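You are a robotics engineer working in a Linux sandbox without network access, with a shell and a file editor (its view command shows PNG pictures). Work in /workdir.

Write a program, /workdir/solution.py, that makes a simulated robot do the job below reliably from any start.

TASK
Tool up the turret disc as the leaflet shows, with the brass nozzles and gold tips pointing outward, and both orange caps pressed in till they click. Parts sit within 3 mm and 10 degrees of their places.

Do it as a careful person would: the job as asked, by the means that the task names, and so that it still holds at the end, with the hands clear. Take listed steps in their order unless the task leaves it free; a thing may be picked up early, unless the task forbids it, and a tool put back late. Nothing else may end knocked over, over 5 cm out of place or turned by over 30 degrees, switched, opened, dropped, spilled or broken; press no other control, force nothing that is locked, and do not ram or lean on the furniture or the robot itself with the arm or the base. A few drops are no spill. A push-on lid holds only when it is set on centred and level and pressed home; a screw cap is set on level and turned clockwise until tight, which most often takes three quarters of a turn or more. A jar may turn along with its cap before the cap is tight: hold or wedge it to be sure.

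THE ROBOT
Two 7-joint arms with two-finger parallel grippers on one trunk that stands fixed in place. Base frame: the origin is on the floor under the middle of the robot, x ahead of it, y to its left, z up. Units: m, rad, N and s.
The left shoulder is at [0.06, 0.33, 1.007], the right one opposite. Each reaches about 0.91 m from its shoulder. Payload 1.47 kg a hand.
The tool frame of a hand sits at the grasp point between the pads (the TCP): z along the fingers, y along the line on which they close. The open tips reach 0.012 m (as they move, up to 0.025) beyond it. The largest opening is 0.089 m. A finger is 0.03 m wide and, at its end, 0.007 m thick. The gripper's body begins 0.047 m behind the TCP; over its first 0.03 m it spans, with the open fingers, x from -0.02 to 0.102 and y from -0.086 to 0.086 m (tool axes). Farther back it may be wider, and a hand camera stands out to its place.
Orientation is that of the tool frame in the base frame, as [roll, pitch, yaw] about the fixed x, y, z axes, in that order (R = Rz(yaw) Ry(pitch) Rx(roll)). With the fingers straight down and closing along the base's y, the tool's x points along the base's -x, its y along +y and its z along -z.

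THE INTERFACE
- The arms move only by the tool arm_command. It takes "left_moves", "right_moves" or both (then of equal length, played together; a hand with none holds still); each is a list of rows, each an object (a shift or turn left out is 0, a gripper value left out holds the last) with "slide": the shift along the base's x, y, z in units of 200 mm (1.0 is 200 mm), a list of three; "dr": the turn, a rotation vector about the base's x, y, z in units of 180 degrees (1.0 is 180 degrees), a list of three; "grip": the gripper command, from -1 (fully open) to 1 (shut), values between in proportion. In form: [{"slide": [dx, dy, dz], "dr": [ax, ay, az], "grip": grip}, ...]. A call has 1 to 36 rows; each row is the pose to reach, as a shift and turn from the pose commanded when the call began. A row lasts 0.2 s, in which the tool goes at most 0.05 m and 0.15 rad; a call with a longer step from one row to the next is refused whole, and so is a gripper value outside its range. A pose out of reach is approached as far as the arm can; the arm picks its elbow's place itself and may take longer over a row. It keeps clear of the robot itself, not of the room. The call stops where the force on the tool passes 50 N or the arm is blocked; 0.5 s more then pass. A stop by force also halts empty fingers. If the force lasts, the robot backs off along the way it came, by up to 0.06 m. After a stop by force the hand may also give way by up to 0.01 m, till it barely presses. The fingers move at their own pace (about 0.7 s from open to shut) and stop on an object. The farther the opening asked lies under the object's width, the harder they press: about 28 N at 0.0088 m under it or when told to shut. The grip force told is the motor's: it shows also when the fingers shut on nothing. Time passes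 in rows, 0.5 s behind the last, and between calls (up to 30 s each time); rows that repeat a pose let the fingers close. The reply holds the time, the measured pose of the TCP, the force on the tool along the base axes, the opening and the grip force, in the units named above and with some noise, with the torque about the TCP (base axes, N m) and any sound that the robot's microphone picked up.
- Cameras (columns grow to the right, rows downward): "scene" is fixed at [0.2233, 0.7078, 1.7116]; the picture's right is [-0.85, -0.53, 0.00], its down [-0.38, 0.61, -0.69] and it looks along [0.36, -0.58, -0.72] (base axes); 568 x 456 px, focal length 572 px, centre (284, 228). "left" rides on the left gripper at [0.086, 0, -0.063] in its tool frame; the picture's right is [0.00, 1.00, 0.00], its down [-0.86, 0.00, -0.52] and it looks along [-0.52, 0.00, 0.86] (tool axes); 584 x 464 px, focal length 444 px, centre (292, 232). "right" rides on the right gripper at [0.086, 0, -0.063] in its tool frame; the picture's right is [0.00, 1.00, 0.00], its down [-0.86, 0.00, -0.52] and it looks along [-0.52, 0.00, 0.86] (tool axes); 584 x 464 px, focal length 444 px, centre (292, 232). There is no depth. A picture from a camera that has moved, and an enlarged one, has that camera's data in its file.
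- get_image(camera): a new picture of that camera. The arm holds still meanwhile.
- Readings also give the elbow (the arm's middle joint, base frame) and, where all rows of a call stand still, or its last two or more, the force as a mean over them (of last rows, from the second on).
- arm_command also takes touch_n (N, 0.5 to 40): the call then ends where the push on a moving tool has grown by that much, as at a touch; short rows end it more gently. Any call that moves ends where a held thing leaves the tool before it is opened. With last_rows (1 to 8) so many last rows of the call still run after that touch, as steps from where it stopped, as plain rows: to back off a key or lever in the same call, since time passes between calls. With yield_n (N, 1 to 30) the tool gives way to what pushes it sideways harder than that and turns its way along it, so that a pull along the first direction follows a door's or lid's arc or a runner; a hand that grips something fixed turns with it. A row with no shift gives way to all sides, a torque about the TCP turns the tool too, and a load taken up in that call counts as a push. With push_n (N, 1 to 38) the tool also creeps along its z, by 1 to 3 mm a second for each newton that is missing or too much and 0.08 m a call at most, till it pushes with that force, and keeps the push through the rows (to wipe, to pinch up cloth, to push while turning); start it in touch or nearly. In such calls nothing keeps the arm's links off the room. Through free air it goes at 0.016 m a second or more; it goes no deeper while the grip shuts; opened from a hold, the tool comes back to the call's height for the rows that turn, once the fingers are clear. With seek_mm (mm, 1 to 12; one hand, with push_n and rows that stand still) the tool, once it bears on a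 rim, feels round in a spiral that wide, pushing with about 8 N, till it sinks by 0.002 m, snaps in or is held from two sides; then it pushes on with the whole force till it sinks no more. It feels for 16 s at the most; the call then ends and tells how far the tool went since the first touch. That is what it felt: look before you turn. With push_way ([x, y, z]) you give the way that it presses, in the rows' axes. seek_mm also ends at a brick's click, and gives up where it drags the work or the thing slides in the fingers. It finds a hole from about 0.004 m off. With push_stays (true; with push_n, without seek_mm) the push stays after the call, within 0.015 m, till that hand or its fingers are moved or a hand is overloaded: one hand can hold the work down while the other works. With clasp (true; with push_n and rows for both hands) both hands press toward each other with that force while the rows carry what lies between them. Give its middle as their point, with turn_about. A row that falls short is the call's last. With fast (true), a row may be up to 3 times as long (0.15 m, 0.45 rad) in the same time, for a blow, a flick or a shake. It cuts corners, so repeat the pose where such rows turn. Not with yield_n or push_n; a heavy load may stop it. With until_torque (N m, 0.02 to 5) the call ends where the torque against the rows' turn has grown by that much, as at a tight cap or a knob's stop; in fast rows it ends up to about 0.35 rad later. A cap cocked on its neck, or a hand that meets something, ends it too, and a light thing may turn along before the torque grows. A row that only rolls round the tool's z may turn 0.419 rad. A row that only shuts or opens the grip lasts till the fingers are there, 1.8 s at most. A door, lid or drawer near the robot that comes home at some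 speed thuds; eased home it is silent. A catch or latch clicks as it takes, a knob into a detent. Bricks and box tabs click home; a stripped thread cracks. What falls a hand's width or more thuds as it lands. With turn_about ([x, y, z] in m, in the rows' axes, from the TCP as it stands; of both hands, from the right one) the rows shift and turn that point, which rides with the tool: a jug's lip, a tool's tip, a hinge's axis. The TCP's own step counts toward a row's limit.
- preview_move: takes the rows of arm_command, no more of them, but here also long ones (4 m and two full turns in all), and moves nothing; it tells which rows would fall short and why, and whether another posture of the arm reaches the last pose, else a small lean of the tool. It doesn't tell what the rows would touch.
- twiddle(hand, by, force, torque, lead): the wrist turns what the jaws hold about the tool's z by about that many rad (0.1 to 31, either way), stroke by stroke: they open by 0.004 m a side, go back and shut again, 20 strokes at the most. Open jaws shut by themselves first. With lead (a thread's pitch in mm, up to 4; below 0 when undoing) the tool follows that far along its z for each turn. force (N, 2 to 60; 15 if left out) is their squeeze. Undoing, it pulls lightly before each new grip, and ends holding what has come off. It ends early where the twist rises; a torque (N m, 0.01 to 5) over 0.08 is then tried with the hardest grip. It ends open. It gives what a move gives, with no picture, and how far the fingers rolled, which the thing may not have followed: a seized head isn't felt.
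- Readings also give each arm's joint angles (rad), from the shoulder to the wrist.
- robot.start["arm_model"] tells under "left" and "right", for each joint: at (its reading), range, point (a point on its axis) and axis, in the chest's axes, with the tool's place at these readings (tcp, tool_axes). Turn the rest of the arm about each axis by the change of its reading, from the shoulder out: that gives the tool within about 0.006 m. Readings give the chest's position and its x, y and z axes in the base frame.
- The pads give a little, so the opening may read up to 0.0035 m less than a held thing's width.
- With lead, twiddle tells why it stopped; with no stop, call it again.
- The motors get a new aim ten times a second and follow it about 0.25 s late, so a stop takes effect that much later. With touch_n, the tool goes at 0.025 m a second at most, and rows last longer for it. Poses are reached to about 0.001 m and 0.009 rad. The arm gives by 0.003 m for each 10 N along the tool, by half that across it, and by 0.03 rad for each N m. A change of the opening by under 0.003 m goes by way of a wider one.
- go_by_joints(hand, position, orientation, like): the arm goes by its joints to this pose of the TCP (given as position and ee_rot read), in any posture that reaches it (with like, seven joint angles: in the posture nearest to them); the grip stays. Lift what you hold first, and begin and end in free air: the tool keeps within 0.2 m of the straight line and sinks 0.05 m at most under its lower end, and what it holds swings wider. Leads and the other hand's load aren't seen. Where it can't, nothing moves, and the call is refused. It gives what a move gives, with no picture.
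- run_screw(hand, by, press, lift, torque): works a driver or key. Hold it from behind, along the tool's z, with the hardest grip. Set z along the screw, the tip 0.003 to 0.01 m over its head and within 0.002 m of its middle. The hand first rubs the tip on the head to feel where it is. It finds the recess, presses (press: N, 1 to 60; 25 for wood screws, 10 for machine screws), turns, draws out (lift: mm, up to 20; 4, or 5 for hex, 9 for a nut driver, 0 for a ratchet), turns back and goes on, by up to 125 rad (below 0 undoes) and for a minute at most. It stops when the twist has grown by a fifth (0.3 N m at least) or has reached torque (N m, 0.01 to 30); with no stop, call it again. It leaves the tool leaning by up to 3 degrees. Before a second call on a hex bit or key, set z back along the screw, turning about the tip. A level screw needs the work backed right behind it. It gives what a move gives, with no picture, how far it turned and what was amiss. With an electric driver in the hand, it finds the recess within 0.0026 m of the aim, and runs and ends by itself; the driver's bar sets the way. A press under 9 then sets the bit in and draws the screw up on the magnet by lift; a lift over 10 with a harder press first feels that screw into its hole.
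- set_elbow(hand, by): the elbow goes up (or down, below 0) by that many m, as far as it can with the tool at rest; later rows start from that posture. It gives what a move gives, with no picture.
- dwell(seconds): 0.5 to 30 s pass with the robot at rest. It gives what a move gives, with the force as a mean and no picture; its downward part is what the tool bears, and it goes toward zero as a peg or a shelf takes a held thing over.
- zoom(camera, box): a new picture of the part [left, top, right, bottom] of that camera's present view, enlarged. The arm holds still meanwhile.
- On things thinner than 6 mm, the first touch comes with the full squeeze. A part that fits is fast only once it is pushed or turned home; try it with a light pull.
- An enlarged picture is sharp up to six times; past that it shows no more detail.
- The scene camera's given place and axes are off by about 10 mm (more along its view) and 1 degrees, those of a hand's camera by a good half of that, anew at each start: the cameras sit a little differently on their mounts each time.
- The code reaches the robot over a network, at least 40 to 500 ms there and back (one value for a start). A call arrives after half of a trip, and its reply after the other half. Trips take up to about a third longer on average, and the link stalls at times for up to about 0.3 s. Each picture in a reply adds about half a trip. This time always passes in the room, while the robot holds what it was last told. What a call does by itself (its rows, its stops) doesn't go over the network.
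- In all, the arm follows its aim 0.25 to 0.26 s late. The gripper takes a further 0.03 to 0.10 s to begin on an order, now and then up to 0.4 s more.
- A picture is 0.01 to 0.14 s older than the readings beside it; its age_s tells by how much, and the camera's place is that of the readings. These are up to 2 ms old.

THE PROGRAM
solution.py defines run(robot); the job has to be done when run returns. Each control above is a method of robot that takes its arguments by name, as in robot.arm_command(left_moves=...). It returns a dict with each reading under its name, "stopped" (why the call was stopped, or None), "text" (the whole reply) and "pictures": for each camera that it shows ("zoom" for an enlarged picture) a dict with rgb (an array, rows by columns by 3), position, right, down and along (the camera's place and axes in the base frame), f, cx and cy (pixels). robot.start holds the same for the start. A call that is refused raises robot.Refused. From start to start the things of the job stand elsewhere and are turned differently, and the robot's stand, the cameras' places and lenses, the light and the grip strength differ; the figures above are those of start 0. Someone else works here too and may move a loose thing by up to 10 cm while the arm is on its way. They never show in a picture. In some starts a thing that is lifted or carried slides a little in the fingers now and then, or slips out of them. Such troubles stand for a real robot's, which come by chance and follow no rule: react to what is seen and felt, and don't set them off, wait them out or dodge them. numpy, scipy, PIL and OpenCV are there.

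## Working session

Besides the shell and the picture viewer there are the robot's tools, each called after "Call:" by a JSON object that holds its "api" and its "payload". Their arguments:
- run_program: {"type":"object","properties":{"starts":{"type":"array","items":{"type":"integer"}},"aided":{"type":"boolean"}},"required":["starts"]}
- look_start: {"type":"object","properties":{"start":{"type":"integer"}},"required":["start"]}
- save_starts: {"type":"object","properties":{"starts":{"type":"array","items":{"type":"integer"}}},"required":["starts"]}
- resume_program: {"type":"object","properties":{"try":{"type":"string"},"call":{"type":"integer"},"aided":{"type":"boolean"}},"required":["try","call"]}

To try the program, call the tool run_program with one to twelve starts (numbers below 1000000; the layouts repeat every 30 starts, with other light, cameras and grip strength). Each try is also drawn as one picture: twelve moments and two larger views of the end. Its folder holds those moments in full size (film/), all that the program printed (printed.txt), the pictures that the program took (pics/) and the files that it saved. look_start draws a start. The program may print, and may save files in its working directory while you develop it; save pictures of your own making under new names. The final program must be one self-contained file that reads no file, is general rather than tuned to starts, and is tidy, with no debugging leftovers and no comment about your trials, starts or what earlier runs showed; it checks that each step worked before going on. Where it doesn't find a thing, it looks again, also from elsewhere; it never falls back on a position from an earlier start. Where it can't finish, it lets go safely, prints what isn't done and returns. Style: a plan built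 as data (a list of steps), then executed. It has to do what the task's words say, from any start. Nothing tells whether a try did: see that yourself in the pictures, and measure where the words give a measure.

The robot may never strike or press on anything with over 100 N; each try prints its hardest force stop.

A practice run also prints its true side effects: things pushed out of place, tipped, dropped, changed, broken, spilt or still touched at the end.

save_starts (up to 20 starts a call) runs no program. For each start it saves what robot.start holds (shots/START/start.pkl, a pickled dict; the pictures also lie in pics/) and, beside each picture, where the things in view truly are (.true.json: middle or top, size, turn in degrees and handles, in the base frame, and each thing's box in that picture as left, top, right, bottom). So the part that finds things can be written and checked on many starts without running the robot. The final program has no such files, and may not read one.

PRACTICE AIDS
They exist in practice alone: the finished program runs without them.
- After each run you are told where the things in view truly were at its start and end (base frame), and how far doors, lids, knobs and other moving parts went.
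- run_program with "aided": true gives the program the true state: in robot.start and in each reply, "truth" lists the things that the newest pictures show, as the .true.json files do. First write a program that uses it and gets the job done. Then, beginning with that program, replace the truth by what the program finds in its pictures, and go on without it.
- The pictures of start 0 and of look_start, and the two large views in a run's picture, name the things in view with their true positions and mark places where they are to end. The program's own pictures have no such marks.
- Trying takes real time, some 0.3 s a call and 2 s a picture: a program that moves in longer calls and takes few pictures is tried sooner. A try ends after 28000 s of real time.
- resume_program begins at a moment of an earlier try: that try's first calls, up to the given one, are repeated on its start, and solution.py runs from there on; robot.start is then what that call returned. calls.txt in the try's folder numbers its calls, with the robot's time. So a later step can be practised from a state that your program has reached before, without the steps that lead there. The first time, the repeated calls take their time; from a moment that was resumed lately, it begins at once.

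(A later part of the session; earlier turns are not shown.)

Call:
{"api": "run_program", "payload": {"starts": [1,2,3,4], "aided": true}}

```text
start 1: the program ran to its end; ended at 477 s after 188 calls; force stops 0; side effects: none; picture: runs/010_start1/film.png
truly, at the start (base frame, m): round holder middle [0.598, 0.4, 0.781], turned 180.0 degrees; square holder middle [0.598, 0.318, 0.781], turned -90.0 degrees; round holder middle [0.598, 0.24, 0.781], turned 90.0 degrees; square holder middle [0.681, 0.4, 0.781], turned 180.0 degrees; round holder middle [0.683, 0.32, 0.781], turned 0.0 degrees; square holder middle [0.681, 0.24, 0.781], turned 180.0 degrees; red sleeve middle [0.585, -0.32, 0.768], turned -90.0 degrees; spot drill middle [0.755, -0.245, 0.785], turned -90.0 degrees; yellow sleeve middle [0.585, -0.395, 0.768], turned -90.0 degrees; twist drill middle [0.755, -0.32, 0.8], turned -90.0 degrees; green sleeve middle [0.585, -0.245, 0.768], turned -90.0 degrees; reamer middle [0.755, -0.395, 0.793], turned -90.0 degrees; roughing tool middle [0.663, -0.395, 0.79], turned 180.0 degrees; finishing tool middle [0.663, -0.245, 0.79], turned 180.0 degrees; chamfering tool middle [0.663, -0.32, 0.79], turned 180.0 degrees; blanking cap middle [0.8, 0.355, 0.762], turned 180.0 degrees
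truly, at the end (base frame, m): round holder middle [0.57, 0.0, 0.797], turned -180.0 degrees; square holder middle [0.752, 0.0, 0.797], turned 0.0 degrees; round holder middle [0.723, 0.063, 0.797], turned 45.0 degrees; square holder middle [0.595, -0.065, 0.797], turned -135.0 degrees; round holder middle [0.723, -0.064, 0.797], turned -45.0 degrees; square holder middle [0.595, 0.065, 0.797], turned 135.0 degrees; red sleeve middle [0.57, 0.0, 0.826], turned -89.0 degrees; spot drill middle [0.571, 0.0, 0.841], turned -67.0 degrees; yellow sleeve middle [0.724, 0.063, 0.826], turned -90.0 degrees; twist drill middle [0.723, 0.064, 0.856], turned -60.0 degrees; green sleeve middle [0.723, -0.064, 0.826], turned -87.0 degrees; reamer middle [0.723, -0.065, 0.849], turned -69.0 degrees; roughing tool middle [0.592, 0.069, 0.846], turned 135.0 degrees; finishing tool middle [0.837, -0.041, 0.748], turned 149.0 degrees; chamfering tool middle [0.592, -0.068, 0.846], turned -135.0 degrees; blanking cap middle [0.66, -0.09, 0.798], turned 150.0 degrees
  0.4 30.5] F [ 0.1 -1.1  0.5] T [-0.01, 0.0, 0.02] gap 0.0 21.7 q7 [0.909 1.023 0.581]  
LOST fin
[('finishing tool', [0.837, -0.041, 0.748], 149.0, 89)]
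[('finishing tool', [0.837, -0.041, 0.748], 149.0, 89)]
{'name': 'round holder', 'centre': [0.57, 0.0, 0.797], 'size': [0.044, 0.044, 0.066], 'yaw': -180.0, 'tilt': 0, 'foot_top_z': [0.764, 0.83]}
{'name': 'square holder', 'centre': [0.752, 0.0, 0.797], 'size': [0.044, 0.04, 0.066], 'yaw': 0.0, 'tilt': 0, 'foot_top_z': [0.764, 0.83]}
{'name': 'round holder', 'centre': [0.723, 0.063, 0.797], 'size': [0.044, 0.044, 0.066], 'yaw': 45.0, 'tilt': 0, 'foot_top_z': [0.764, 0.83]}
{'name': 'square holder', 'centre': [0.595, -0.065, 0.797], 'size': [0.044, 0.04, 0.066], 'yaw': -135.0, 'tilt': 0, 'foot_top_z': [0.764, 0.83]}
{'name': 'round holder', 'centre': [0.723, -0.064, 0.797], 'size': [0.044, 0.044, 0.066], 'yaw': -45.0, 'tilt': 0, 'foot_top_z': [0.764, 0.83]}
{'name': 'square holder', 'centre': [0.595, 0.065, 0.797], 'size': [0.044, 0.04, 0.066], 'yaw': 135.0, 'tilt': 0, 'foot_top_z': [0.764, 0.83]}
{'name': 'red sleeve', 'centre': [0.57, 0.0, 0.826], 'size': [0.028, 0.028, 0.036], 'yaw': -89.0, 'tilt': 0, 'foot_top_z': [0.808, 0.844]}
{'name': 'spot drill', 'centre': [0.571, 0.0, 0.841], 'size': [0.012, 0.012, 0.075], 'yaw': -67.0, 'tilt': 0, 'foot_top_z': [0.804, 0.879]}
{'name': 'yellow sleeve', 'centre': [0.724, 0.063, 0.826], 'size': [0.028, 0.028, 0.036], 'yaw': -90.0, 'tilt': 0, 'foot_top_z': [0.808, 0.844]}
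{'name': 'twist drill', 'centre': [0.723, 0.064, 0.856], 'size': [0.014, 0.014, 0.105], 'yaw': -60.0, 'tilt': 0, 'foot_top_z': [0.804, 0.909]}
{'name': 'green sleeve', 'centre': [0.723, -0.064, 0.826], 'size': [0.028, 0.028, 0.036], 'yaw': -87.0, 'tilt': 0, 'foot_top_z': [0.808, 0.844]}
{'name': 'reamer', 'centre': [0.723, -0.065, 0.849], 'size': [0.016, 0.016, 0.09], 'yaw': -69.0, 'tilt': 0, 'foot_top_z': [0.804, 0.894]}
{'name': 'roughing tool', 'centre': [0.592, 0.069, 0.846], 'size': [0.029, 0.017, 0.085], 'yaw': 135.0, 'tilt': 0, 'foot_top_z': [0.804, 0.889]}
{'name': 'finishing tool', 'centre': [0.837, -0.041, 0.748], 'size': [0.029, 0.017, 0.085], 'yaw': 149.0, 'tilt': 89, 'foot_top_z': [0.739, 0.757]}
{'name': 'chamfering tool', 'centre': [0.592, -0.068, 0.846], 'size': [0.029, 0.017, 0.085], 'yaw': -135.0, 'tilt': 0, 'foot_top_z': [0.804, 0.889]}
{'name': 'blanking cap', 'centre': [0.66, -0.09, 0.798], 'size': [0.031, 0.031, 0.028], 'yaw': 150.0, 'tilt': 0, 'foot_top_z': [0.784, 0.812]}

start 2: the program ran to its end; ended at 391 s after 187 calls; force stops 0; side effects: none; picture: runs/010_start2/film.png
truly, at the start (base frame, m): round holder middle [0.598, 0.4, 0.781], turned 180.0 degrees; square holder middle [0.598, 0.318, 0.781], turned -90.0 degrees; round holder middle [0.598, 0.24, 0.781], turned 90.0 degrees; square holder middle [0.681, 0.4, 0.781], turned 180.0 degrees; round holder middle [0.683, 0.32, 0.781], turned 0.0 degrees; square holder middle [0.681, 0.24, 0.781], turned 180.0 degrees; red sleeve middle [0.585, -0.32, 0.768], turned -90.0 degrees; spot drill middle [0.755, -0.245, 0.785], turned -90.0 degrees; yellow sleeve middle [0.585, -0.395, 0.768], turned -90.0 degrees; twist drill middle [0.755, -0.32, 0.8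], turned -90.0 degrees; green sleeve middle [0.585, -0.245, 0.768], turned -90.0 degrees; reamer middle [0.755, -0.395, 0.793], turned -90.0 degrees; roughing tool middle [0.663, -0.395, 0.79], turned 180.0 degrees; finishing tool middle [0.663, -0.245, 0.79], turned 180.0 degrees; chamfering tool middle [0.663, -0.32, 0.79], turned 180.0 degrees; blanking cap middle [0.8, 0.355, 0.762], turned 180.0 degrees
truly, at the end (base frame, m): round holder middle [0.57, 0.0, 0.797], turned -179.0 degrees; square holder middle [0.752, 0.0, 0.797], turned 0.0 degrees; round holder middle [0.723, 0.064, 0.797], turned 45.0 degrees; square holder middle [0.595, -0.065, 0.797], turned -135.0 degrees; round holder middle [0.723, -0.064, 0.797], turned -45.0 degrees; square holder middle [0.595, 0.065, 0.797], turned 135.0 degrees; red sleeve middle [0.569, 0.0, 0.826], turned -91.0 degrees; spot drill middle [0.569, 0.0, 0.841], turned -70.0 degrees; yellow sleeve middle [0.723, 0.063, 0.826], turned -92.0 degrees; twist drill middle [0.723, 0.063, 0.856], turned -69.0 degrees; green sleeve middle [0.723, -0.064, 0.826], turned -87.0 degrees; reamer middle [0.723, -0.064, 0.849], turned -73.0 degrees; roughing tool middle [0.592, 0.068, 0.846], turned 135.0 degrees; finishing tool middle [0.825, -0.095, 0.758], turned -1.0 degrees; chamfering tool middle [0.591, -0.068, 0.846], turned -135.0 degrees; blanking cap middle [0.66, -0.09, 0.798], turned 150.0 degrees
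0.1 -0.4 29.6] F [-0.4  0.5 -0.1] T [0.0, 0.0, -0.01] gap 0.0 22.1 q7 [0.908 1.021 0.583]  
LOST fin
[('finishing tool', [0.825, -0.095, 0.758], -1.0, 96)]
[('finishing tool', [0.825, -0.095, 0.758], -1.0, 96)]
{'name': 'round holder', 'centre': [0.57, 0.0, 0.797], 'size': [0.044, 0.044, 0.066], 'yaw': -179.0, 'tilt': 0, 'foot_top_z': [0.764, 0.83]}
{'name': 'square holder', 'centre': [0.752, 0.0, 0.797], 'size': [0.044, 0.04, 0.066], 'yaw': 0.0, 'tilt': 0, 'foot_top_z': [0.764, 0.83]}
{'name': 'round holder', 'centre': [0.723, 0.064, 0.797], 'size': [0.044, 0.044, 0.066], 'yaw': 45.0, 'tilt': 0, 'foot_top_z': [0.764, 0.83]}
{'name': 'square holder', 'centre': [0.595, -0.065, 0.797], 'size': [0.044, 0.04, 0.066], 'yaw': -135.0, 'tilt': 0, 'foot_top_z': [0.764, 0.83]}
{'name': 'round holder', 'centre': [0.723, -0.064, 0.797], 'size': [0.044, 0.044, 0.066], 'yaw': -45.0, 'tilt': 0, 'foot_top_z': [0.764, 0.83]}
{'name': 'square holder', 'centre': [0.595, 0.065, 0.797], 'size': [0.044, 0.04, 0.066], 'yaw': 135.0, 'tilt': 0, 'foot_top_z': [0.764, 0.83]}
{'name': 'red sleeve', 'centre': [0.569, 0.0, 0.826], 'size': [0.028, 0.028, 0.036], 'yaw': -91.0, 'tilt': 0, 'foot_top_z': [0.808, 0.844]}
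{'name': 'spot drill', 'centre': [0.569, 0.0, 0.841], 'size': [0.012, 0.012, 0.075], 'yaw': -70.0, 'tilt': 0, 'foot_top_z': [0.804, 0.879]}
{'name': 'yellow sleeve', 'centre': [0.723, 0.063, 0.826], 'size': [0.028, 0.028, 0.036], 'yaw': -92.0, 'tilt': 0, 'foot_top_z': [0.808, 0.844]}
{'name': 'twist drill', 'centre': [0.723, 0.063, 0.856], 'size': [0.014, 0.014, 0.105], 'yaw': -69.0, 'tilt': 0, 'foot_top_z': [0.804, 0.909]}
{'name': 'green sleeve', 'centre': [0.723, -0.064, 0.826], 'size': [0.028, 0.028, 0.036], 'yaw': -87.0, 'tilt': 0, 'foot_top_z': [0.808, 0.844]}
{'name': 'reamer', 'centre': [0.723, -0.064, 0.849], 'size': [0.016, 0.016, 0.09], 'yaw': -73.0, 'tilt': 0, 'foot_top_z': [0.804, 0.894]}
{'name': 'roughing tool', 'centre': [0.592, 0.068, 0.846], 'size': [0.029, 0.017, 0.085], 'yaw': 135.0, 'tilt': 0, 'foot_top_z': [0.804, 0.889]}
{'name': 'finishing tool', 'centre': [0.825, -0.095, 0.758], 'size': [0.029, 0.017, 0.085], 'yaw': -1.0, 'tilt': 96, 'foot_top_z': [0.739, 0.778]}
{'name': 'chamfering tool', 'centre': [0.591, -0.068, 0.846], 'size': [0.029, 0.017, 0.085], 'yaw': -135.0, 'tilt': 0, 'foot_top_z': [0.804, 0.889]}
{'name': 'blanking cap', 'centre': [0.66, -0.09, 0.798], 'size': [0.031, 0.031, 0.028], 'yaw': 150.0, 'tilt': 0, 'foot_top_z': [0.784, 0.812]}

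start 3: the program ran to its end; ended at 436 s after 190 calls; force stops 0; side effects: none; picture: runs/010_start3/film.png
truly, at the start (base frame, m): round holder middle [0.598, 0.4, 0.781], turned 180.0 degrees; square holder middle [0.598, 0.318, 0.781], turned -90.0 degrees; round holder middle [0.598, 0.24, 0.781], turned 90.0 degrees; square holder middle [0.681, 0.4, 0.781], turned 180.0 degrees; round holder middle [0.683, 0.32, 0.781], turned 0.0 degrees; square holder middle [0.681, 0.24, 0.781], turned 180.0 degrees; spot drill middle [0.755, -0.245, 0.785], turned -90.0 degrees; yellow sleeve middle [0.585, -0.395, 0.768], turned -90.0 degrees; twist drill middle [0.755, -0.32, 0.8], turned -90.0 degrees; green sleeve middle [0.585, -0.245, 0.768], turned -90.0 degrees; reamer middle [0.755, -0.395, 0.793], turned -90.0 degrees; roughing tool middle [0.663, -0.395, 0.79], turned 180.0 degrees; finishing tool middle [0.663, -0.245, 0.79], turned 180.0 degrees; chamfering tool middle [0.663, -0.32, 0.79], turned 180.0 degrees; blanking cap middle [0.8, 0.355, 0.762], turned 180.0 degrees; blanking cap middle [0.8, 0.285, 0.762], turned 180.0 degrees
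truly, at the end (base frame, m): round holder middle [0.57, 0.0, 0.797], turned -179.0 degrees; square holder middle [0.752, -0.001, 0.797], turned 0.0 degrees; round holder middle [0.724, 0.063, 0.797], turned 45.0 degrees; square holder middle [0.595, -0.065, 0.797], turned -135.0 degrees; round holder middle [0.724, -0.064, 0.797], turned -44.0 degrees; square holder middle [0.595, 0.065, 0.797], turned 135.0 degrees; red sleeve middle [0.57, 0.0, 0.826], turned -88.0 degrees; spot drill middle [0.57, 0.0, 0.841], turned -70.0 degrees; yellow sleeve middle [0.724, 0.063, 0.826], turned -93.0 degrees; twist drill middle [0.724, 0.063, 0.856], turned -57.0 degrees; green sleeve middle [0.724, -0.064, 0.826], turned -87.0 degrees; reamer middle [0.724, -0.064, 0.849], turned -67.0 degrees; roughing tool middle [0.592, 0.068, 0.846], turned 135.0 degrees; finishing tool middle [0.725, 0.0, 0.827], turned 0.0 degrees; chamfering tool middle [0.592, -0.068, 0.846], turned -135.0 degrees; blanking cap middle [0.662, -0.092, 0.799], turned 150.0 degrees
 two sides; the com {'the right tool went since the first touch': [-0.0079, -0.0025, -0.0548]}
 open t 424.1 d [ -8.7  -1.8 -29.7] F [-0.3 -1.3  1.1] T [0.05, -0.03, 0.02] gap 0.0276 0.1 q7 [0.888 1.03  0.548]  
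{'name': 'round holder', 'centre': [0.57, 0.0, 0.797], 'size': [0.044, 0.044, 0.066], 'yaw': -179.0, 'tilt': 0, 'foot_top_z': [0.764, 0.83]}
{'name': 'square holder', 'centre': [0.752, -0.001, 0.797], 'size': [0.044, 0.04, 0.066], 'yaw': 0.0, 'tilt': 0, 'foot_top_z': [0.764, 0.83]}
{'name': 'round holder', 'centre': [0.724, 0.063, 0.797], 'size': [0.044, 0.044, 0.066], 'yaw': 45.0, 'tilt': 0, 'foot_top_z': [0.764, 0.83]}
{'name': 'square holder', 'centre': [0.595, -0.065, 0.797], 'size': [0.044, 0.04, 0.066], 'yaw': -135.0, 'tilt': 0, 'foot_top_z': [0.764, 0.83]}
{'name': 'round holder', 'centre': [0.724, -0.064, 0.797], 'size': [0.044, 0.044, 0.066], 'yaw': -44.0, 'tilt': 0, 'foot_top_z': [0.764, 0.83]}
{'name': 'square holder', 'centre': [0.595, 0.065, 0.797], 'size': [0.044, 0.04, 0.066], 'yaw': 135.0, 'tilt': 0, 'foot_top_z': [0.764, 0.83]}
{'name': 'red sleeve', 'centre': [0.57, 0.0, 0.826], 'size': [0.028, 0.028, 0.036], 'yaw': -88.0, 'tilt': 0, 'foot_top_z': [0.808, 0.844]}
{'name': 'spot drill', 'centre': [0.57, 0.0, 0.841], 'size': [0.012, 0.012, 0.075], 'yaw': -70.0, 'tilt': 0, 'foot_top_z': [0.804, 0.879]}
{'name': 'yellow sleeve', 'centre': [0.724, 0.063, 0.826], 'size': [0.028, 0.028, 0.036], 'yaw': -93.0, 'tilt': 0, 'foot_top_z': [0.808, 0.844]}
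{'name': 'twist drill', 'centre': [0.724, 0.063, 0.856], 'size': [0.014, 0.014, 0.105], 'yaw': -57.0, 'tilt': 0, 'foot_top_z': [0.804, 0.909]}
{'name': 'green sleeve', 'centre': [0.724, -0.064, 0.826], 'size': [0.028, 0.028, 0.036], 'yaw': -87.0, 'tilt': 0, 'foot_top_z': [0.808, 0.844]}
{'name': 'reamer', 'centre': [0.724, -0.064, 0.849], 'size': [0.016, 0.016, 0.09], 'yaw': -67.0, 'tilt': 0, 'foot_top_z': [0.804, 0.894]}
{'name': 'roughing tool', 'centre': [0.592, 0.068, 0.846], 'size': [0.029, 0.017, 0.085], 'yaw': 135.0, 'tilt': 0, 'foot_top_z': [0.804, 0.889]}
{'name': 'finishing tool', 'centre': [0.725, 0.0, 0.827], 'size': [0.029, 0.017, 0.085], 'yaw': 0.0, 'tilt': 44, 'foot_top_z': [0.786, 0.867]}
{'name': 'chamfering tool', 'centre': [0.592, -0.068, 0.846], 'size': [0.029, 0.017, 0.085], 'yaw': -135.0, 'tilt': 0, 'foot_top_z': [0.804, 0.889]}
{'name': 'blanking cap', 'centre': [0.662, -0.092, 0.799], 'size': [0.031, 0.031, 0.028], 'yaw': 150.0, 'tilt': 0, 'foot_top_z': [0.785, 0.813]}

start 4: the program ran to its end; ended at 475 s after 190 calls; force stops 0; side effects: none; picture: runs/010_start4/film.png
truly, at the start (base frame, m): round holder middle [0.598, 0.4, 0.781], turned 180.0 degrees; square holder middle [0.598, 0.318, 0.781], turned -90.0 degrees; round holder middle [0.598, 0.24, 0.781], turned 90.0 degrees; square holder middle [0.681, 0.4, 0.781], turned 180.0 degrees; round holder middle [0.683, 0.32, 0.781], turned 0.0 degrees; square holder middle [0.681, 0.24, 0.781], turned 180.0 degrees; red sleeve middle [0.585, -0.32, 0.768], turned -90.0 degrees; spot drill middle [0.755, -0.245, 0.785], turned -90.0 degrees; yellow sleeve middle [0.585, -0.395, 0.768], turned -90.0 degrees; twist drill middle [0.755, -0.32, 0.8],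 turned -90.0 degrees; green sleeve middle [0.585, -0.245, 0.768], turned -90.0 degrees; reamer middle [0.755, -0.395, 0.793], turned -90.0 degrees; roughing tool middle [0.663, -0.395, 0.79], turned 180.0 degrees; finishing tool middle [0.663, -0.245, 0.79], turned 180.0 degrees; chamfering tool middle [0.663, -0.32, 0.79], turned 180.0 degrees; blanking cap middle [0.8, 0.355, 0.762], turned 180.0 degrees
truly, at the end (base frame, m): round holder middle [0.57, 0.0, 0.797], turned -180.0 degrees; square holder middle [0.752, 0.0, 0.797], turned 2.0 degrees; round holder middle [0.724, 0.063, 0.797], turned 45.0 degrees; square holder middle [0.595, -0.065, 0.797], turned -135.0 degrees; round holder middle [0.723, -0.064, 0.797], turned -46.0 degrees; square holder middle [0.595, 0.065, 0.797], turned 135.0 degrees; red sleeve middle [0.57, 0.0, 0.826], turned -92.0 degrees; spot drill middle [0.57, 0.0, 0.841], turned -70.0 degrees; yellow sleeve middle [0.724, 0.063, 0.826], turned -91.0 degrees; twist drill middle [0.724, 0.063, 0.856], turned -60.0 degrees; green sleeve middle [0.723, -0.064, 0.826], turned -86.0 degrees; reamer middle [0.723, -0.065, 0.849], turned -65.0 degrees; roughing tool middle [0.592, 0.069, 0.846], turned 135.0 degrees; finishing tool middle [0.734, -0.037, 0.804], turned -92.0 degrees; chamfering tool middle [0.592, -0.068, 0.846], turned -135.0 degrees; blanking cap middle [0.66, -0.09, 0.798], turned 150.0 degrees
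  1.  31.6] F [ 0.2 -0.7 -0.2] T [0.01, 0.01, -0.03] gap 0.0 21.4 q7 [0.899 1.028 0.576]  
LOST fin
[('finishing tool', [0.734, -0.037, 0.804], -92.0, 89)]
[('finishing tool', [0.734, -0.037, 0.804], -92.0, 89)]
{'name': 'round holder', 'centre': [0.57, 0.0, 0.797], 'size': [0.044, 0.044, 0.066], 'yaw': -180.0, 'tilt': 0, 'foot_top_z': [0.764, 0.83]}
{'name': 'square holder', 'centre': [0.752, 0.0, 0.797], 'size': [0.044, 0.04, 0.066], 'yaw': 2.0, 'tilt': 0, 'foot_top_z': [0.764, 0.83]}
{'name': 'round holder', 'centre': [0.724, 0.063, 0.797], 'size': [0.044, 0.044, 0.066], 'yaw': 45.0, 'tilt': 0, 'foot_top_z': [0.764, 0.83]}
{'name': 'square holder', 'centre': [0.595, -0.065, 0.797], 'size': [0.044, 0.04, 0.066], 'yaw': -135.0, 'tilt': 0, 'foot_top_z': [0.764, 0.83]}
{'name': 'round holder', 'centre': [0.723, -0.064, 0.797], 'size': [0.044, 0.044, 0.066], 'yaw': -46.0, 'tilt': 0, 'foot_top_z': [0.764, 0.83]}
{'name': 'square holder', 'centre': [0.595, 0.065, 0.797], 'size': [0.044, 0.04, 0.066], 'yaw': 135.0, 'tilt': 0, 'foot_top_z': [0.764, 0.83]}
{'name': 'red sleeve', 'centre': [0.57, 0.0, 0.826], 'size': [0.028, 0.028, 0.036], 'yaw': -92.0, 'tilt': 0, 'foot_top_z': [0.808, 0.844]}
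{'name': 'spot drill', 'centre': [0.57, 0.0, 0.841], 'size': [0.012, 0.012, 0.075], 'yaw': -70.0, 'tilt': 0, 'foot_top_z': [0.804, 0.879]}
{'name': 'yellow sleeve', 'centre': [0.724, 0.063, 0.826], 'size': [0.028, 0.028, 0.036], 'yaw': -91.0, 'tilt': 0, 'foot_top_z': [0.808, 0.844]}
{'name': 'twist drill', 'centre': [0.724, 0.063, 0.856], 'size': [0.014, 0.014, 0.105], 'yaw': -60.0, 'tilt': 0, 'foot_top_z': [0.804, 0.909]}
{'name': 'green sleeve', 'centre': [0.723, -0.064, 0.826], 'size': [0.028, 0.028, 0.036], 'yaw': -86.0, 'tilt': 0, 'foot_top_z': [0.808, 0.844]}
{'name': 'reamer', 'centre': [0.723, -0.065, 0.849], 'size': [0.016, 0.016, 0.09], 'yaw': -65.0, 'tilt': 0, 'foot_top_z': [0.804, 0.894]}
{'name': 'roughing tool', 'centre': [0.592, 0.069, 0.846], 'size': [0.029, 0.017, 0.085], 'yaw': 135.0, 'tilt': 0, 'foot_top_z': [0.804, 0.889]}
{'name': 'finishing tool', 'centre': [0.734, -0.037, 0.804], 'size': [0.029, 0.017, 0.085], 'yaw': -92.0, 'tilt': 89, 'foot_top_z': [0.795, 0.813]}
{'name': 'chamfering tool', 'centre': [0.592, -0.068, 0.846], 'size': [0.029, 0.017, 0.085], 'yaw': -135.0, 'tilt': 0, 'foot_top_z': [0.804, 0.889]}
{'name': 'blanking cap', 'centre': [0.66, -0.09, 0.798], 'size': [0.031, 0.031, 0.028], 'yaw': 150.0, 'tilt': 0, 'foot_top_z': [0.784, 0.812]}
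```

```bash
cd /workdir; for d in $(ls -d runs/* | tail -4); do echo $d; grep -v '^ down\|^ shut\|^ open\|^{\|^ up.*\]  $\|^ over.*\]  $' $d/printed.txt | sed 's/stopped in row [0-9]* ([a-z]* hand): the force on the tool changed by as much as was asked.\{1,10\}/TOUCH/; s/T \[[^]]*\]//; s/q7 \[[^]]*\]//; s/gap [0-9. ]*//' | tr '\n' ' ' | sed 's/==/\n/g; s/  */ /g'; echo; done
```

```text
runs/010_start1

 A truth round holder [-0.6 0.5 0. ] -180.0 0 in t 27.2 d [0.6 0. 0.2] F [-0.1 0. -3. ] TOUCH 
 E truth square holder [-0.2 0. 2. ] 135.0 0 in t 49.2 d [-0.5 0.5 26.9] F [-2. 0.7 -3.3] TOUCH seek t 53.2 d [-1.3 1.3 -2.4] F [-0.5 -0.4 -2.9] stopped in row 2 (left hand): it sank and bears again, or is held from two sides; the comm {'the left tool went since the first touch': [-0.001, 0.0009, -0.0295]} 
 B truth round holder [-1.7 -0.1 -0.9] 45.0 0 in t 76.7 d [ 1.5 -1.2 0.7] F [ 0.4 -0.1 3.3] 
 D truth square holder [4.1 0.5 1.8] 0.0 0 in t 101.9 d [ 0.5 0.1 27.9] F [-2. -0.3 -3.4] TOUCH seek t 106.7 d [-2.1 -0.1 -2.2] F [ 0.9 -1.1 -1.7] stopped in row 2 (left hand): it sank and bears again, or is held from two sides; the comm {'the left tool went since the first touch': [-0.0027, 0.0, -0.0303]} 
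 C truth round holder [ 0.9 -0.4 -0. ] -45.0 1 in t 132.6 d [-0.5 0.5 0. ] F [-1. -0.1 -2.1] TOUCH 
 F truth square holder [ 0.3 -0.7 1. ] -135.0 0 in t 157.6 d [-1.6 -0.8 27.5] F [-1.6 -0.9 -5.3] TOUCH seek t 167.1 d [-2.7 -0.6 -0.9] F [-0.3 -2.1 -2.4] stopped in row 2 (left hand): it sank and bears again, or is held from two sides; the comm {'the left tool went since the first touch': [-0.0012, 0.0004, -0.0004]} 
 cap3 truth square holder [-63.9 -24. -18.5] 135.0 0 in t 189.9 d [ 0.2 -0.6 1.2] F [-0.2 0.6 0.8] TOUCH push t 192.2 d [ 0.1 -0.3 0.2] F [-5.9 3.8 12.5] {'heard': 'snap'} 
 cap7 truth blanking cap [-0.4 0.2 0.3] 150.0 1 in t 216.9 d [ 0.8 -0.1 1.6] F [-0.5 0.2 0. ] TOUCH push t 219.5 d [ 0.5 -0.7 0.4] F [ 0.7 -0.5 0.6] TOUCHheard': 'snap'} 
 red truth red sleeve [ 1. -0.2 -0.1] -90.0 1 in t 246.4 d [-0.2 0.1 -0.1] F [ 0. -0.7 0.6] TOUCH 
 yel truth yellow sleeve [-1. -0.5 -0.8] -90.0 0 in t 272.3 d [ 0.8 -0.1 0.3] F [-0.2 -0.4 0.2] TOUCH 
 grn truth green sleeve [-0.7 -0.1 -1.6] -89.0 1 in t 295.5 d [ 0.1 -0.2 1.6] F [-2.4 0.7 6.6] 
 spot truth spot drill [0.5 0.2 0.8] -70.0 0 in t 320.6 d [ 0.4 0.3 -0.3] F [-1.1 -2. -0.3] TOUCH 
 twist truth twist drill [0.3 0.7 0.8] -60.0 1 in t 346.1 d [ 0.4 -0.1 -0.7] F [-2.3 -1.1 4. ] 
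 ream truth reamer [-0.9 -0. 0.5] -71.0 0 in t 372.3 d [ 0. 0.3 -0.7] F [-1.7 -1.8 5.2] 
 rough truth roughing tool [-5.3 5.6 -0.1] 135.0 1 in t 397.0 d [ 1.1 0.8 24.4] F [-0.6 -2.2 0. ] TOUCH seek t 401.8 d [ 0.6 0.8 -0. ] F [-0.8 -0.1 0.8] stopped in row 2 (right hand): it sank and bears again, or is held from two sides; the com {'the right tool went since the first touch': [-0.0004, -0.0003, -0.0243]} 
 cham truth chamfering tool [-2.8 -3.6 0. ] -135.0 0 in t 425.8 d [ 0.7 -0.1 0.6] F [ 0.4 0.4 -0.8] TOUCH 
 fin turn t 446.2 d [-73.8 0.5 133. ] F [ 0. -0.4 -1.7] PATH STOP t 452.1 d [ 0.7443 -0.0012 0.9243] F [-0.4 -0.3 1. ] stopped in row 5 (right hand): the held thing left the tool; the commanded pose is now the {'heard': 'thud'} LOST fin [('finishing tool', [0.837, -0.041, 0.748], 149.0, 89)] [('finishing tool', [0.837, -0.041, 0.748], 149.0, 89)] 
runs/010_start2

 A truth round holder [-0.3 -0.5 -0.4] -180.0 0 in t 22.9 d [ 0.4 -0.6 1. ] F [-0.9 1.1 -2.8] TOUCH 
 E truth square holder [-0.7 0.2 0.5] 135.0 1 in t 39.8 d [-0.6 1.2 27.3] F [-0.5 -0.1 -5.1] TOUCH seek t 52.9 d [-1.8 1.1 -0.7] F [ 2.5 -1. -2. ] stopped in row 2 (left hand): it sank and bears again, or is held from two sides; the comm {'the left tool went since the first touch': [-0.001, 0.0, -0.0004]} 
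 B truth round holder [-2.8 0.2 -1.1] 45.0 3 in t 72.0 d [ 2.5 -1.4 1.1] F [ 3.7 -2.6 -1.8] TOUCH 
 D truth square holder [ 5.7 0.1 -0.4] 0.0 0 in t 91.3 d [-1.7 0.9 30.4] F [-1.4 -0.5 -4. ] TOUCH seek t 95.5 d [-3.1 -0.3 0. ] F [-0.7 0. -3.1] stopped in row 2 (left hand): it sank and bears again, or is held from two sides; the comm {'the left tool went since the first touch': [-0.0019, -0.0009, -0.0303]} 
 C truth round holder [-0.5 0.3 -1.2] -45.0 0 in t 115.0 d [ 0.8 -0.4 1.3] F [-2.2 -1.3 2.8] 
 F truth square holder [ 0.1 0.3 -3.6] -135.0 1 in t 136.0 d [-0.8 -0.3 33.2] F [-2.8 -0.3 -2.9] TOUCH seek t 140.7 d [-1. -2.1 3.5] F [-0.2 -0.6 -1.2] stopped in row 2 (left hand): it sank and bears again, or is held from two sides; the comm {'the left tool went since the first touch': [0.0, -0.0011, -0.0288]} 
 cap3 truth round holder [ 62.3 -27.1 -16.7] 45.0 0 in t 159.2 d [0.2 0.2 1.1] F [-1.4 -0.8 0.8] TOUCH push t 161.4 d [-0.3 -0.1 -0.2] F [-1.2 -2.2 1.1] TOUCHheard': 'snap'} 
 cap7 truth blanking cap [-1.4 1.1 -0.8] 150.0 0 in t 180.8 d [ 0.8 -0.6 2.2] F [ 1.9 -1.3 1.4] TOUCH push t 182.6 d [ 1.2 -0.8 0.9] F [-2.8 0.1 10.9] {'heard': 'snap'} 
 red truth red sleeve [-1.7 -0.3 -0.8] -90.0 0 in t 205.3 d [ 1.2 -0. 1.2] F [0.4 0.2 0.5] TOUCH 
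 yel truth yellow sleeve [-0.8 0.4 -1.8] -91.0 0 in t 226.8 d [-0. 0.5 1.4] F [ 0.7 -1.6 0.1] TOUCH 
 grn truth green sleeve [ 0.5 -0.5 0.9] -90.0 0 in t 245.7 d [ 0.5 -0.4 -0.9] F [-2.5 0.6 5.9] 
 spot truth spot drill [-1.3 0.1 2. ] -70.0 0 in t 265.9 d [-0. 0.3 -1.2] F [0.7 0.4 0.6] TOUCH 
 twist truth twist drill [-0.7 -0.2 -0.2] -69.0 0 in t 287.3 d [ 0.7 -0.2 0.8] F [0.8 0.1 0.9] TOUCH 
 ream truth reamer [-1.4 -0.8 0. ] -69.0 0 in t 309.1 d [0.6 1.1 0.1] F [ 0.7 -0.9 0.1] TOUCH 
 rough truth roughing tool [-4.2 4.4 1.7] 135.0 0 in t 329.7 d [ 0.3 1. -0.7] F [-1.3 -0.1 -2.6] TOUCH 
 cham truth chamfering tool [-6.4 -5.9 2.2] -135.0 0 in t 349.1 d [ 0.1 0.6 -1.2] F [-1.5 -0.9 5.2] 
 fin turn t 366.6 d [-71.7 -1.5 134. ] F [ 0. -0.1 -1.1] PATH STOP t 371.6 d [ 0.7481 -0.0008 0.9284] F [0.1 0.3 1. ] stopped in row 5 (right hand): the held thing left the tool; the commanded pose is now the LOST fin [('finishing tool', [0.825, -0.095, 0.758], -1.0, 96)] [('finishing tool', [0.825, -0.095, 0.758], -1.0, 96)] 
runs/010_start3

 A truth round holder [-0.5 -0.1 -0.8] -180.0 0 in t 24.0 d [-0.4 -0.3 0.6] F [ 0. 0.5 -2.3] TOUCH 
 E truth square holder [-2.3 1.9 3.9] 135.0 0 in t 43.1 d [ 0.2 -0.6 -3.7] F [ 0.3 -1.3 -1.9] 
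 B truth round holder [ 0.2 -0.1 -1.8] 45.0 1 in t 63.3 d [ 0.1 -0.2 1.2] F [ 2.2 -3.3 -2.1] TOUCH 
 D truth square holder [ 2. -0.7 0.1] 0.0 0 in t 84.7 d [ 0.5 -0.9 -0.2] F [ 0.5 2.5 -2.5] TOUCH 
 C truth round holder [ 1.5 -0.4 -1.2] -45.0 0 in t 106.4 d [-0.5 0.4 1.5] F [-0.4 0.8 -2.9] TOUCH 
 F truth square holder [0.2 0. 2.3] -135.0 0 in t 127.8 d [ 2.9 -0.7 29.9] F [-0.9 0.6 -2. ] TOUCH seek t 134.1 d [-1.1 -2.1 -2.1] F [-0.3 0.8 -3.4] stopped in row 2 (left hand): it sank and bears again, or is held from two sides; the comm {'the left tool went since the first touch': [-0.0042, -0.0018, -0.0319]} 
 cap3 truth blanking cap [ 3.8 -1.5 -0.9] 160.0 1 in t 152.7 d [-0. -0.1 11.3] F [-1.5 0.2 1. ] TOUCH push t 154.5 d [-0.1 0.1 10.4] F [-5.4 2.1 10.4] 
 cap7 truth blanking cap [ 3. -2. 0.7] 150.0 1 in t 175.0 d [-1. -0.1 0.7] F [-0.2 0.3 1.8] TOUCH push t 177.1 d [-0.8 -0.4 0.9] F [-1.3 0.4 2.5] TOUCH 
 red truth red sleeve [ 1.4 0.1 -1. ] -90.0 0 in t 199.0 d [ 1. -0.7 21.9] F [-3. -0.1 1.4] TOUCH seek t 202.9 d [-1. -0.9 1.1] F [-1.1 1.1 0.2] stopped in row 2 (right hand): it sank and bears again, or is held from two sides; the com {'the right tool went since the first touch': [-0.0026, -0.0001, -0.0212]} 
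 yel truth yellow sleeve [1.2 0.4 1.4] -90.0 0 in t 224.4 d [ 0.4 1.7 19.4] F [ 0.4 -0.7 -0.3] TOUCH seek t 228.2 d [-0.3 -0.2 -1.5] F [-0.6 0.6 0.4] stopped in row 2 (right hand): it sank and bears again, or is held from two sides; the com {'the right tool went since the first touch': [-0.0013, -0.0014, -0.0204]} 
 grn truth green sleeve [ 2.4 0.8 -1.3] -90.0 0 in t 247.3 d [ 1.9 0.6 23.1] F [-0.1 0.1 0.6] TOUCH seek t 257.5 d [-2.3 -0.4 0.2] F [-1.4 -0.4 0.2] stopped in row 2 (right hand): it sank and bears again, or is held from two sides; the com {'the right tool went since the first touch': [-0.0051, -0.0013, -0.023]} 
 spot truth spot drill [-1.3 -0.4 2.9] -70.0 0 in t 277.0 d [-1.2 2.9 37.8] F [-0.1 -0.4 -0.1] TOUCH seek t 286.0 d [ 2.6 1.2 -2.1] F [-0.6 -0.2 0.6] stopped in row 2 (right hand): it sank and bears again, or is held from two sides; the com {'the right tool went since the first touch': [0.0034, -0.002, -0.04]} 
 twist truth twist drill [-0.7 -0.2 0.9] -60.0 0 in t 306.2 d [-1.1 -2. 39.7] F [-0.3 0.5 -0.2] TOUCH seek t 314.9 d [ 2.5 -3.2 -0.7] F [ 0.6 0.4 -0.5] stopped in row 2 (right hand): it sank and bears again, or is held from two sides; the com {'the right tool went since the first touch': [0.004, -0.0012, -0.0401]} 
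 ream truth reamer [-2.4 -0.8 0. ] -70.0 0 in t 335.1 d [ 1.5 -2.5 40.5] F [0.2 0.6 0. ] TOUCH seek t 342.6 d [1.6 2.1 0.2] F [-0.6 0.4 0.4] stopped in row 2 (right hand): it sank and bears again, or is held from two sides; the com {'the right tool went since the first touch': [0.0004, 0.0042, -0.04]} 
 rough truth roughing tool [-5.8 5.6 0.8] 135.0 0 in t 364.2 d [ 0.2 0.9 -0.8] F [ 2.3 -1.5 -0.4] TOUCH 
 cham truth chamfering tool [-4.2 -5.2 0.7] -135.0 1 in t 384.7 d [-0.2 0.9 0.1] F [ 0.1 -1.5 0.1] TOUCH 
 fin turn t 401.8 d [-74.7 0.4 134.2] F [-0.1 -0.1 -2.4] truth finishing tool [-0.7 -0.4 0. ] 0.0 12 in t 410.1 d [-0.8 1. 24.8] F [ 0.3 -0.3 -1.9] TOUCH seek t 422.9 d [ -8.8 -1.6 -29.7] F [-0.4 0.2 -0.5] stopped in row 2 (right hand): it sank and bears again, or is held from two sides; the com {'the right tool went since the first touch': [-0.0079, -0.0025, -0.0548]} 
runs/010_start4

 A truth round holder [0.1 0.2 1.1] -180.0 1 in t 25.9 d [-0.2 0.2 -0.8] F [-0.6 -0.7 -2.3] TOUCH 
 E truth square holder [ 0.1 0.7 -0.7] 135.0 0 in t 45.4 d [-0.4 0.4 29.9] F [-1.5 0.6 -2.3] TOUCH seek t 62.3 d [-1.9 1.3 -0.2] F [ 0.9 -0.4 -0.6] stopped in row 2 (left hand): it sank and bears again, or is held from two sides; the comm {'the left tool went since the first touch': [-0.0012, 0.0004, -0.0007]} 
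 B truth round holder [ 1.3 -0.3 1.3] 45.0 1 in t 83.9 d [-0.3 0.4 -1. ] F [-0.9 0. -2.8] TOUCH 
 D truth square holder [ 1.6 -0. 0.1] 0.0 0 in t 106.7 d [ 0.9 -0.2 0.4] F [-4.3 2.4 1.5] 
 C truth round holder [-0.2 0.5 -0.8] -46.0 0 in t 130.8 d [ 0.1 -0.6 0.9] F [-0.9 -0.4 -1.5] TOUCH 
 F truth square holder [-0.2 -0.2 -2.4] -135.0 1 in t 154.3 d [-1. -1.7 31.2] F [-0.8 -0.9 -3.7] TOUCH seek t 158.0 d [-1.2 -2. 2.2] F [-0.2 -0.3 -2.7] stopped in row 2 (left hand): it sank and bears again, or is held from two sides; the comm {'the left tool went since the first touch': [-0.0003, -0.0003, -0.0289]} 
 cap3 truth square holder [-64.4 -24.9 -17.2] 134.0 0 in t 179.7 d [-1.1 0.1 2.1] F [-1. 1.1 0.4] TOUCH push t 181.9 d [-1.5 0.2 0.8] F [-3.9 0.8 1.8] TOUCHheard': 'snap'} 
 cap7 truth blanking cap [-1.4 0.8 0.2] 150.0 0 in t 204.1 d [ 0.4 -0.6 1. ] F [ 0.1 -0.1 0.6] TOUCH push t 206.1 d [ 0.8 -0.7 -0. ] F [-3.7 4. 10.5] {'heard': 'snap'} 
 red truth red sleeve [-1.3 -0.2 0.2] -91.0 0 in t 231.8 d [ 1.1 0.7 -0.2] F [0.9 0. 1. ] TOUCH 
 yel truth yellow sleeve [ 0.5 -0.4 -2. ] -90.0 0 in t 254.8 d [ 1.4 0.7 21.3] F [-0.3 0.4 -0.6] TOUCH seek t 264.7 d [-1. -2.1 1.2] F [ 2.3 1.5 -0.1] stopped in row 2 (right hand): it sank and bears again, or is held from two sides; the com {'the right tool went since the first touch': [-0.0023, -0.0026, -0.0004]} 
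 grn truth green sleeve [ 1.4 0.3 -2.6] -90.0 1 in t 285.5 d [-0.5 0.6 23.2] F [-0.6 -1. -0.6] TOUCH seek t 289.3 d [-1.9 -0.5 2.7] F [-0.3 -0.2 0.9] stopped in row 2 (right hand): it sank and bears again, or is held from two sides; the com {'the right tool went since the first touch': [-0.0018, -0.0011, -0.0207]} 
 spot truth spot drill [-1.1 -0.3 -0.7] -70.0 0 in t 309.6 d [ 0.3 -3. 41.6] F [0.8 0.1 1.2] TOUCH seek t 315.6 d [ 2.2 -0.4 1.6] F [-0.1 0.4 0.4] stopped in row 2 (right hand): it sank and bears again, or is held from two sides; the com {'the right tool went since the first touch': [0.0011, 0.0018, -0.0398]} 
 twist truth twist drill [-0.5 -0.4 -1.4] -60.0 0 in t 339.6 d [ 1.1 -0.4 2.1] F [ 0.5 -0.7 0.5] TOUCH 
 ream truth reamer [ 0.2 -0.5 0.4] -69.0 0 in t 363.2 d [ 0. -0.1 -0.1] F [-1.3 0.3 4.9] 
 rough truth roughing tool [-5.8 4.8 1.8] 135.0 1 in t 387.1 d [ 0.2 0.7 -0.5] F [-2. -3.4 5.8] 
 cham truth chamfering tool [-4.5 -4.3 0.8] -135.0 0 in t 409.2 d [ 1.3 0.3 22.4] F [ 0. -0.7 -1.9] TOUCH seek t 428.0 d [-4.5 0.4 -1.5] F [ 5.1 -5.7 6.4] {'the right tool went since the first touch': [-0.0051, 0.0, -0.001]} 
 fin turn t 447.4 d [-73.4 0. 133.3] F [ 0. -0.8 -2.1] PATH STOP t 452.9 d [0.7409 0.0014 0.9257] F [ 0.9 -0.3 0.4] stopped in row 5 (right hand): the held thing left the tool; the commanded pose is now the LOST fin [('finishing tool', [0.734, -0.037, 0.804], -92.0, 89)] [('finishing tool', [0.734, -0.037, 0.804], -92.0, 89)] 
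```

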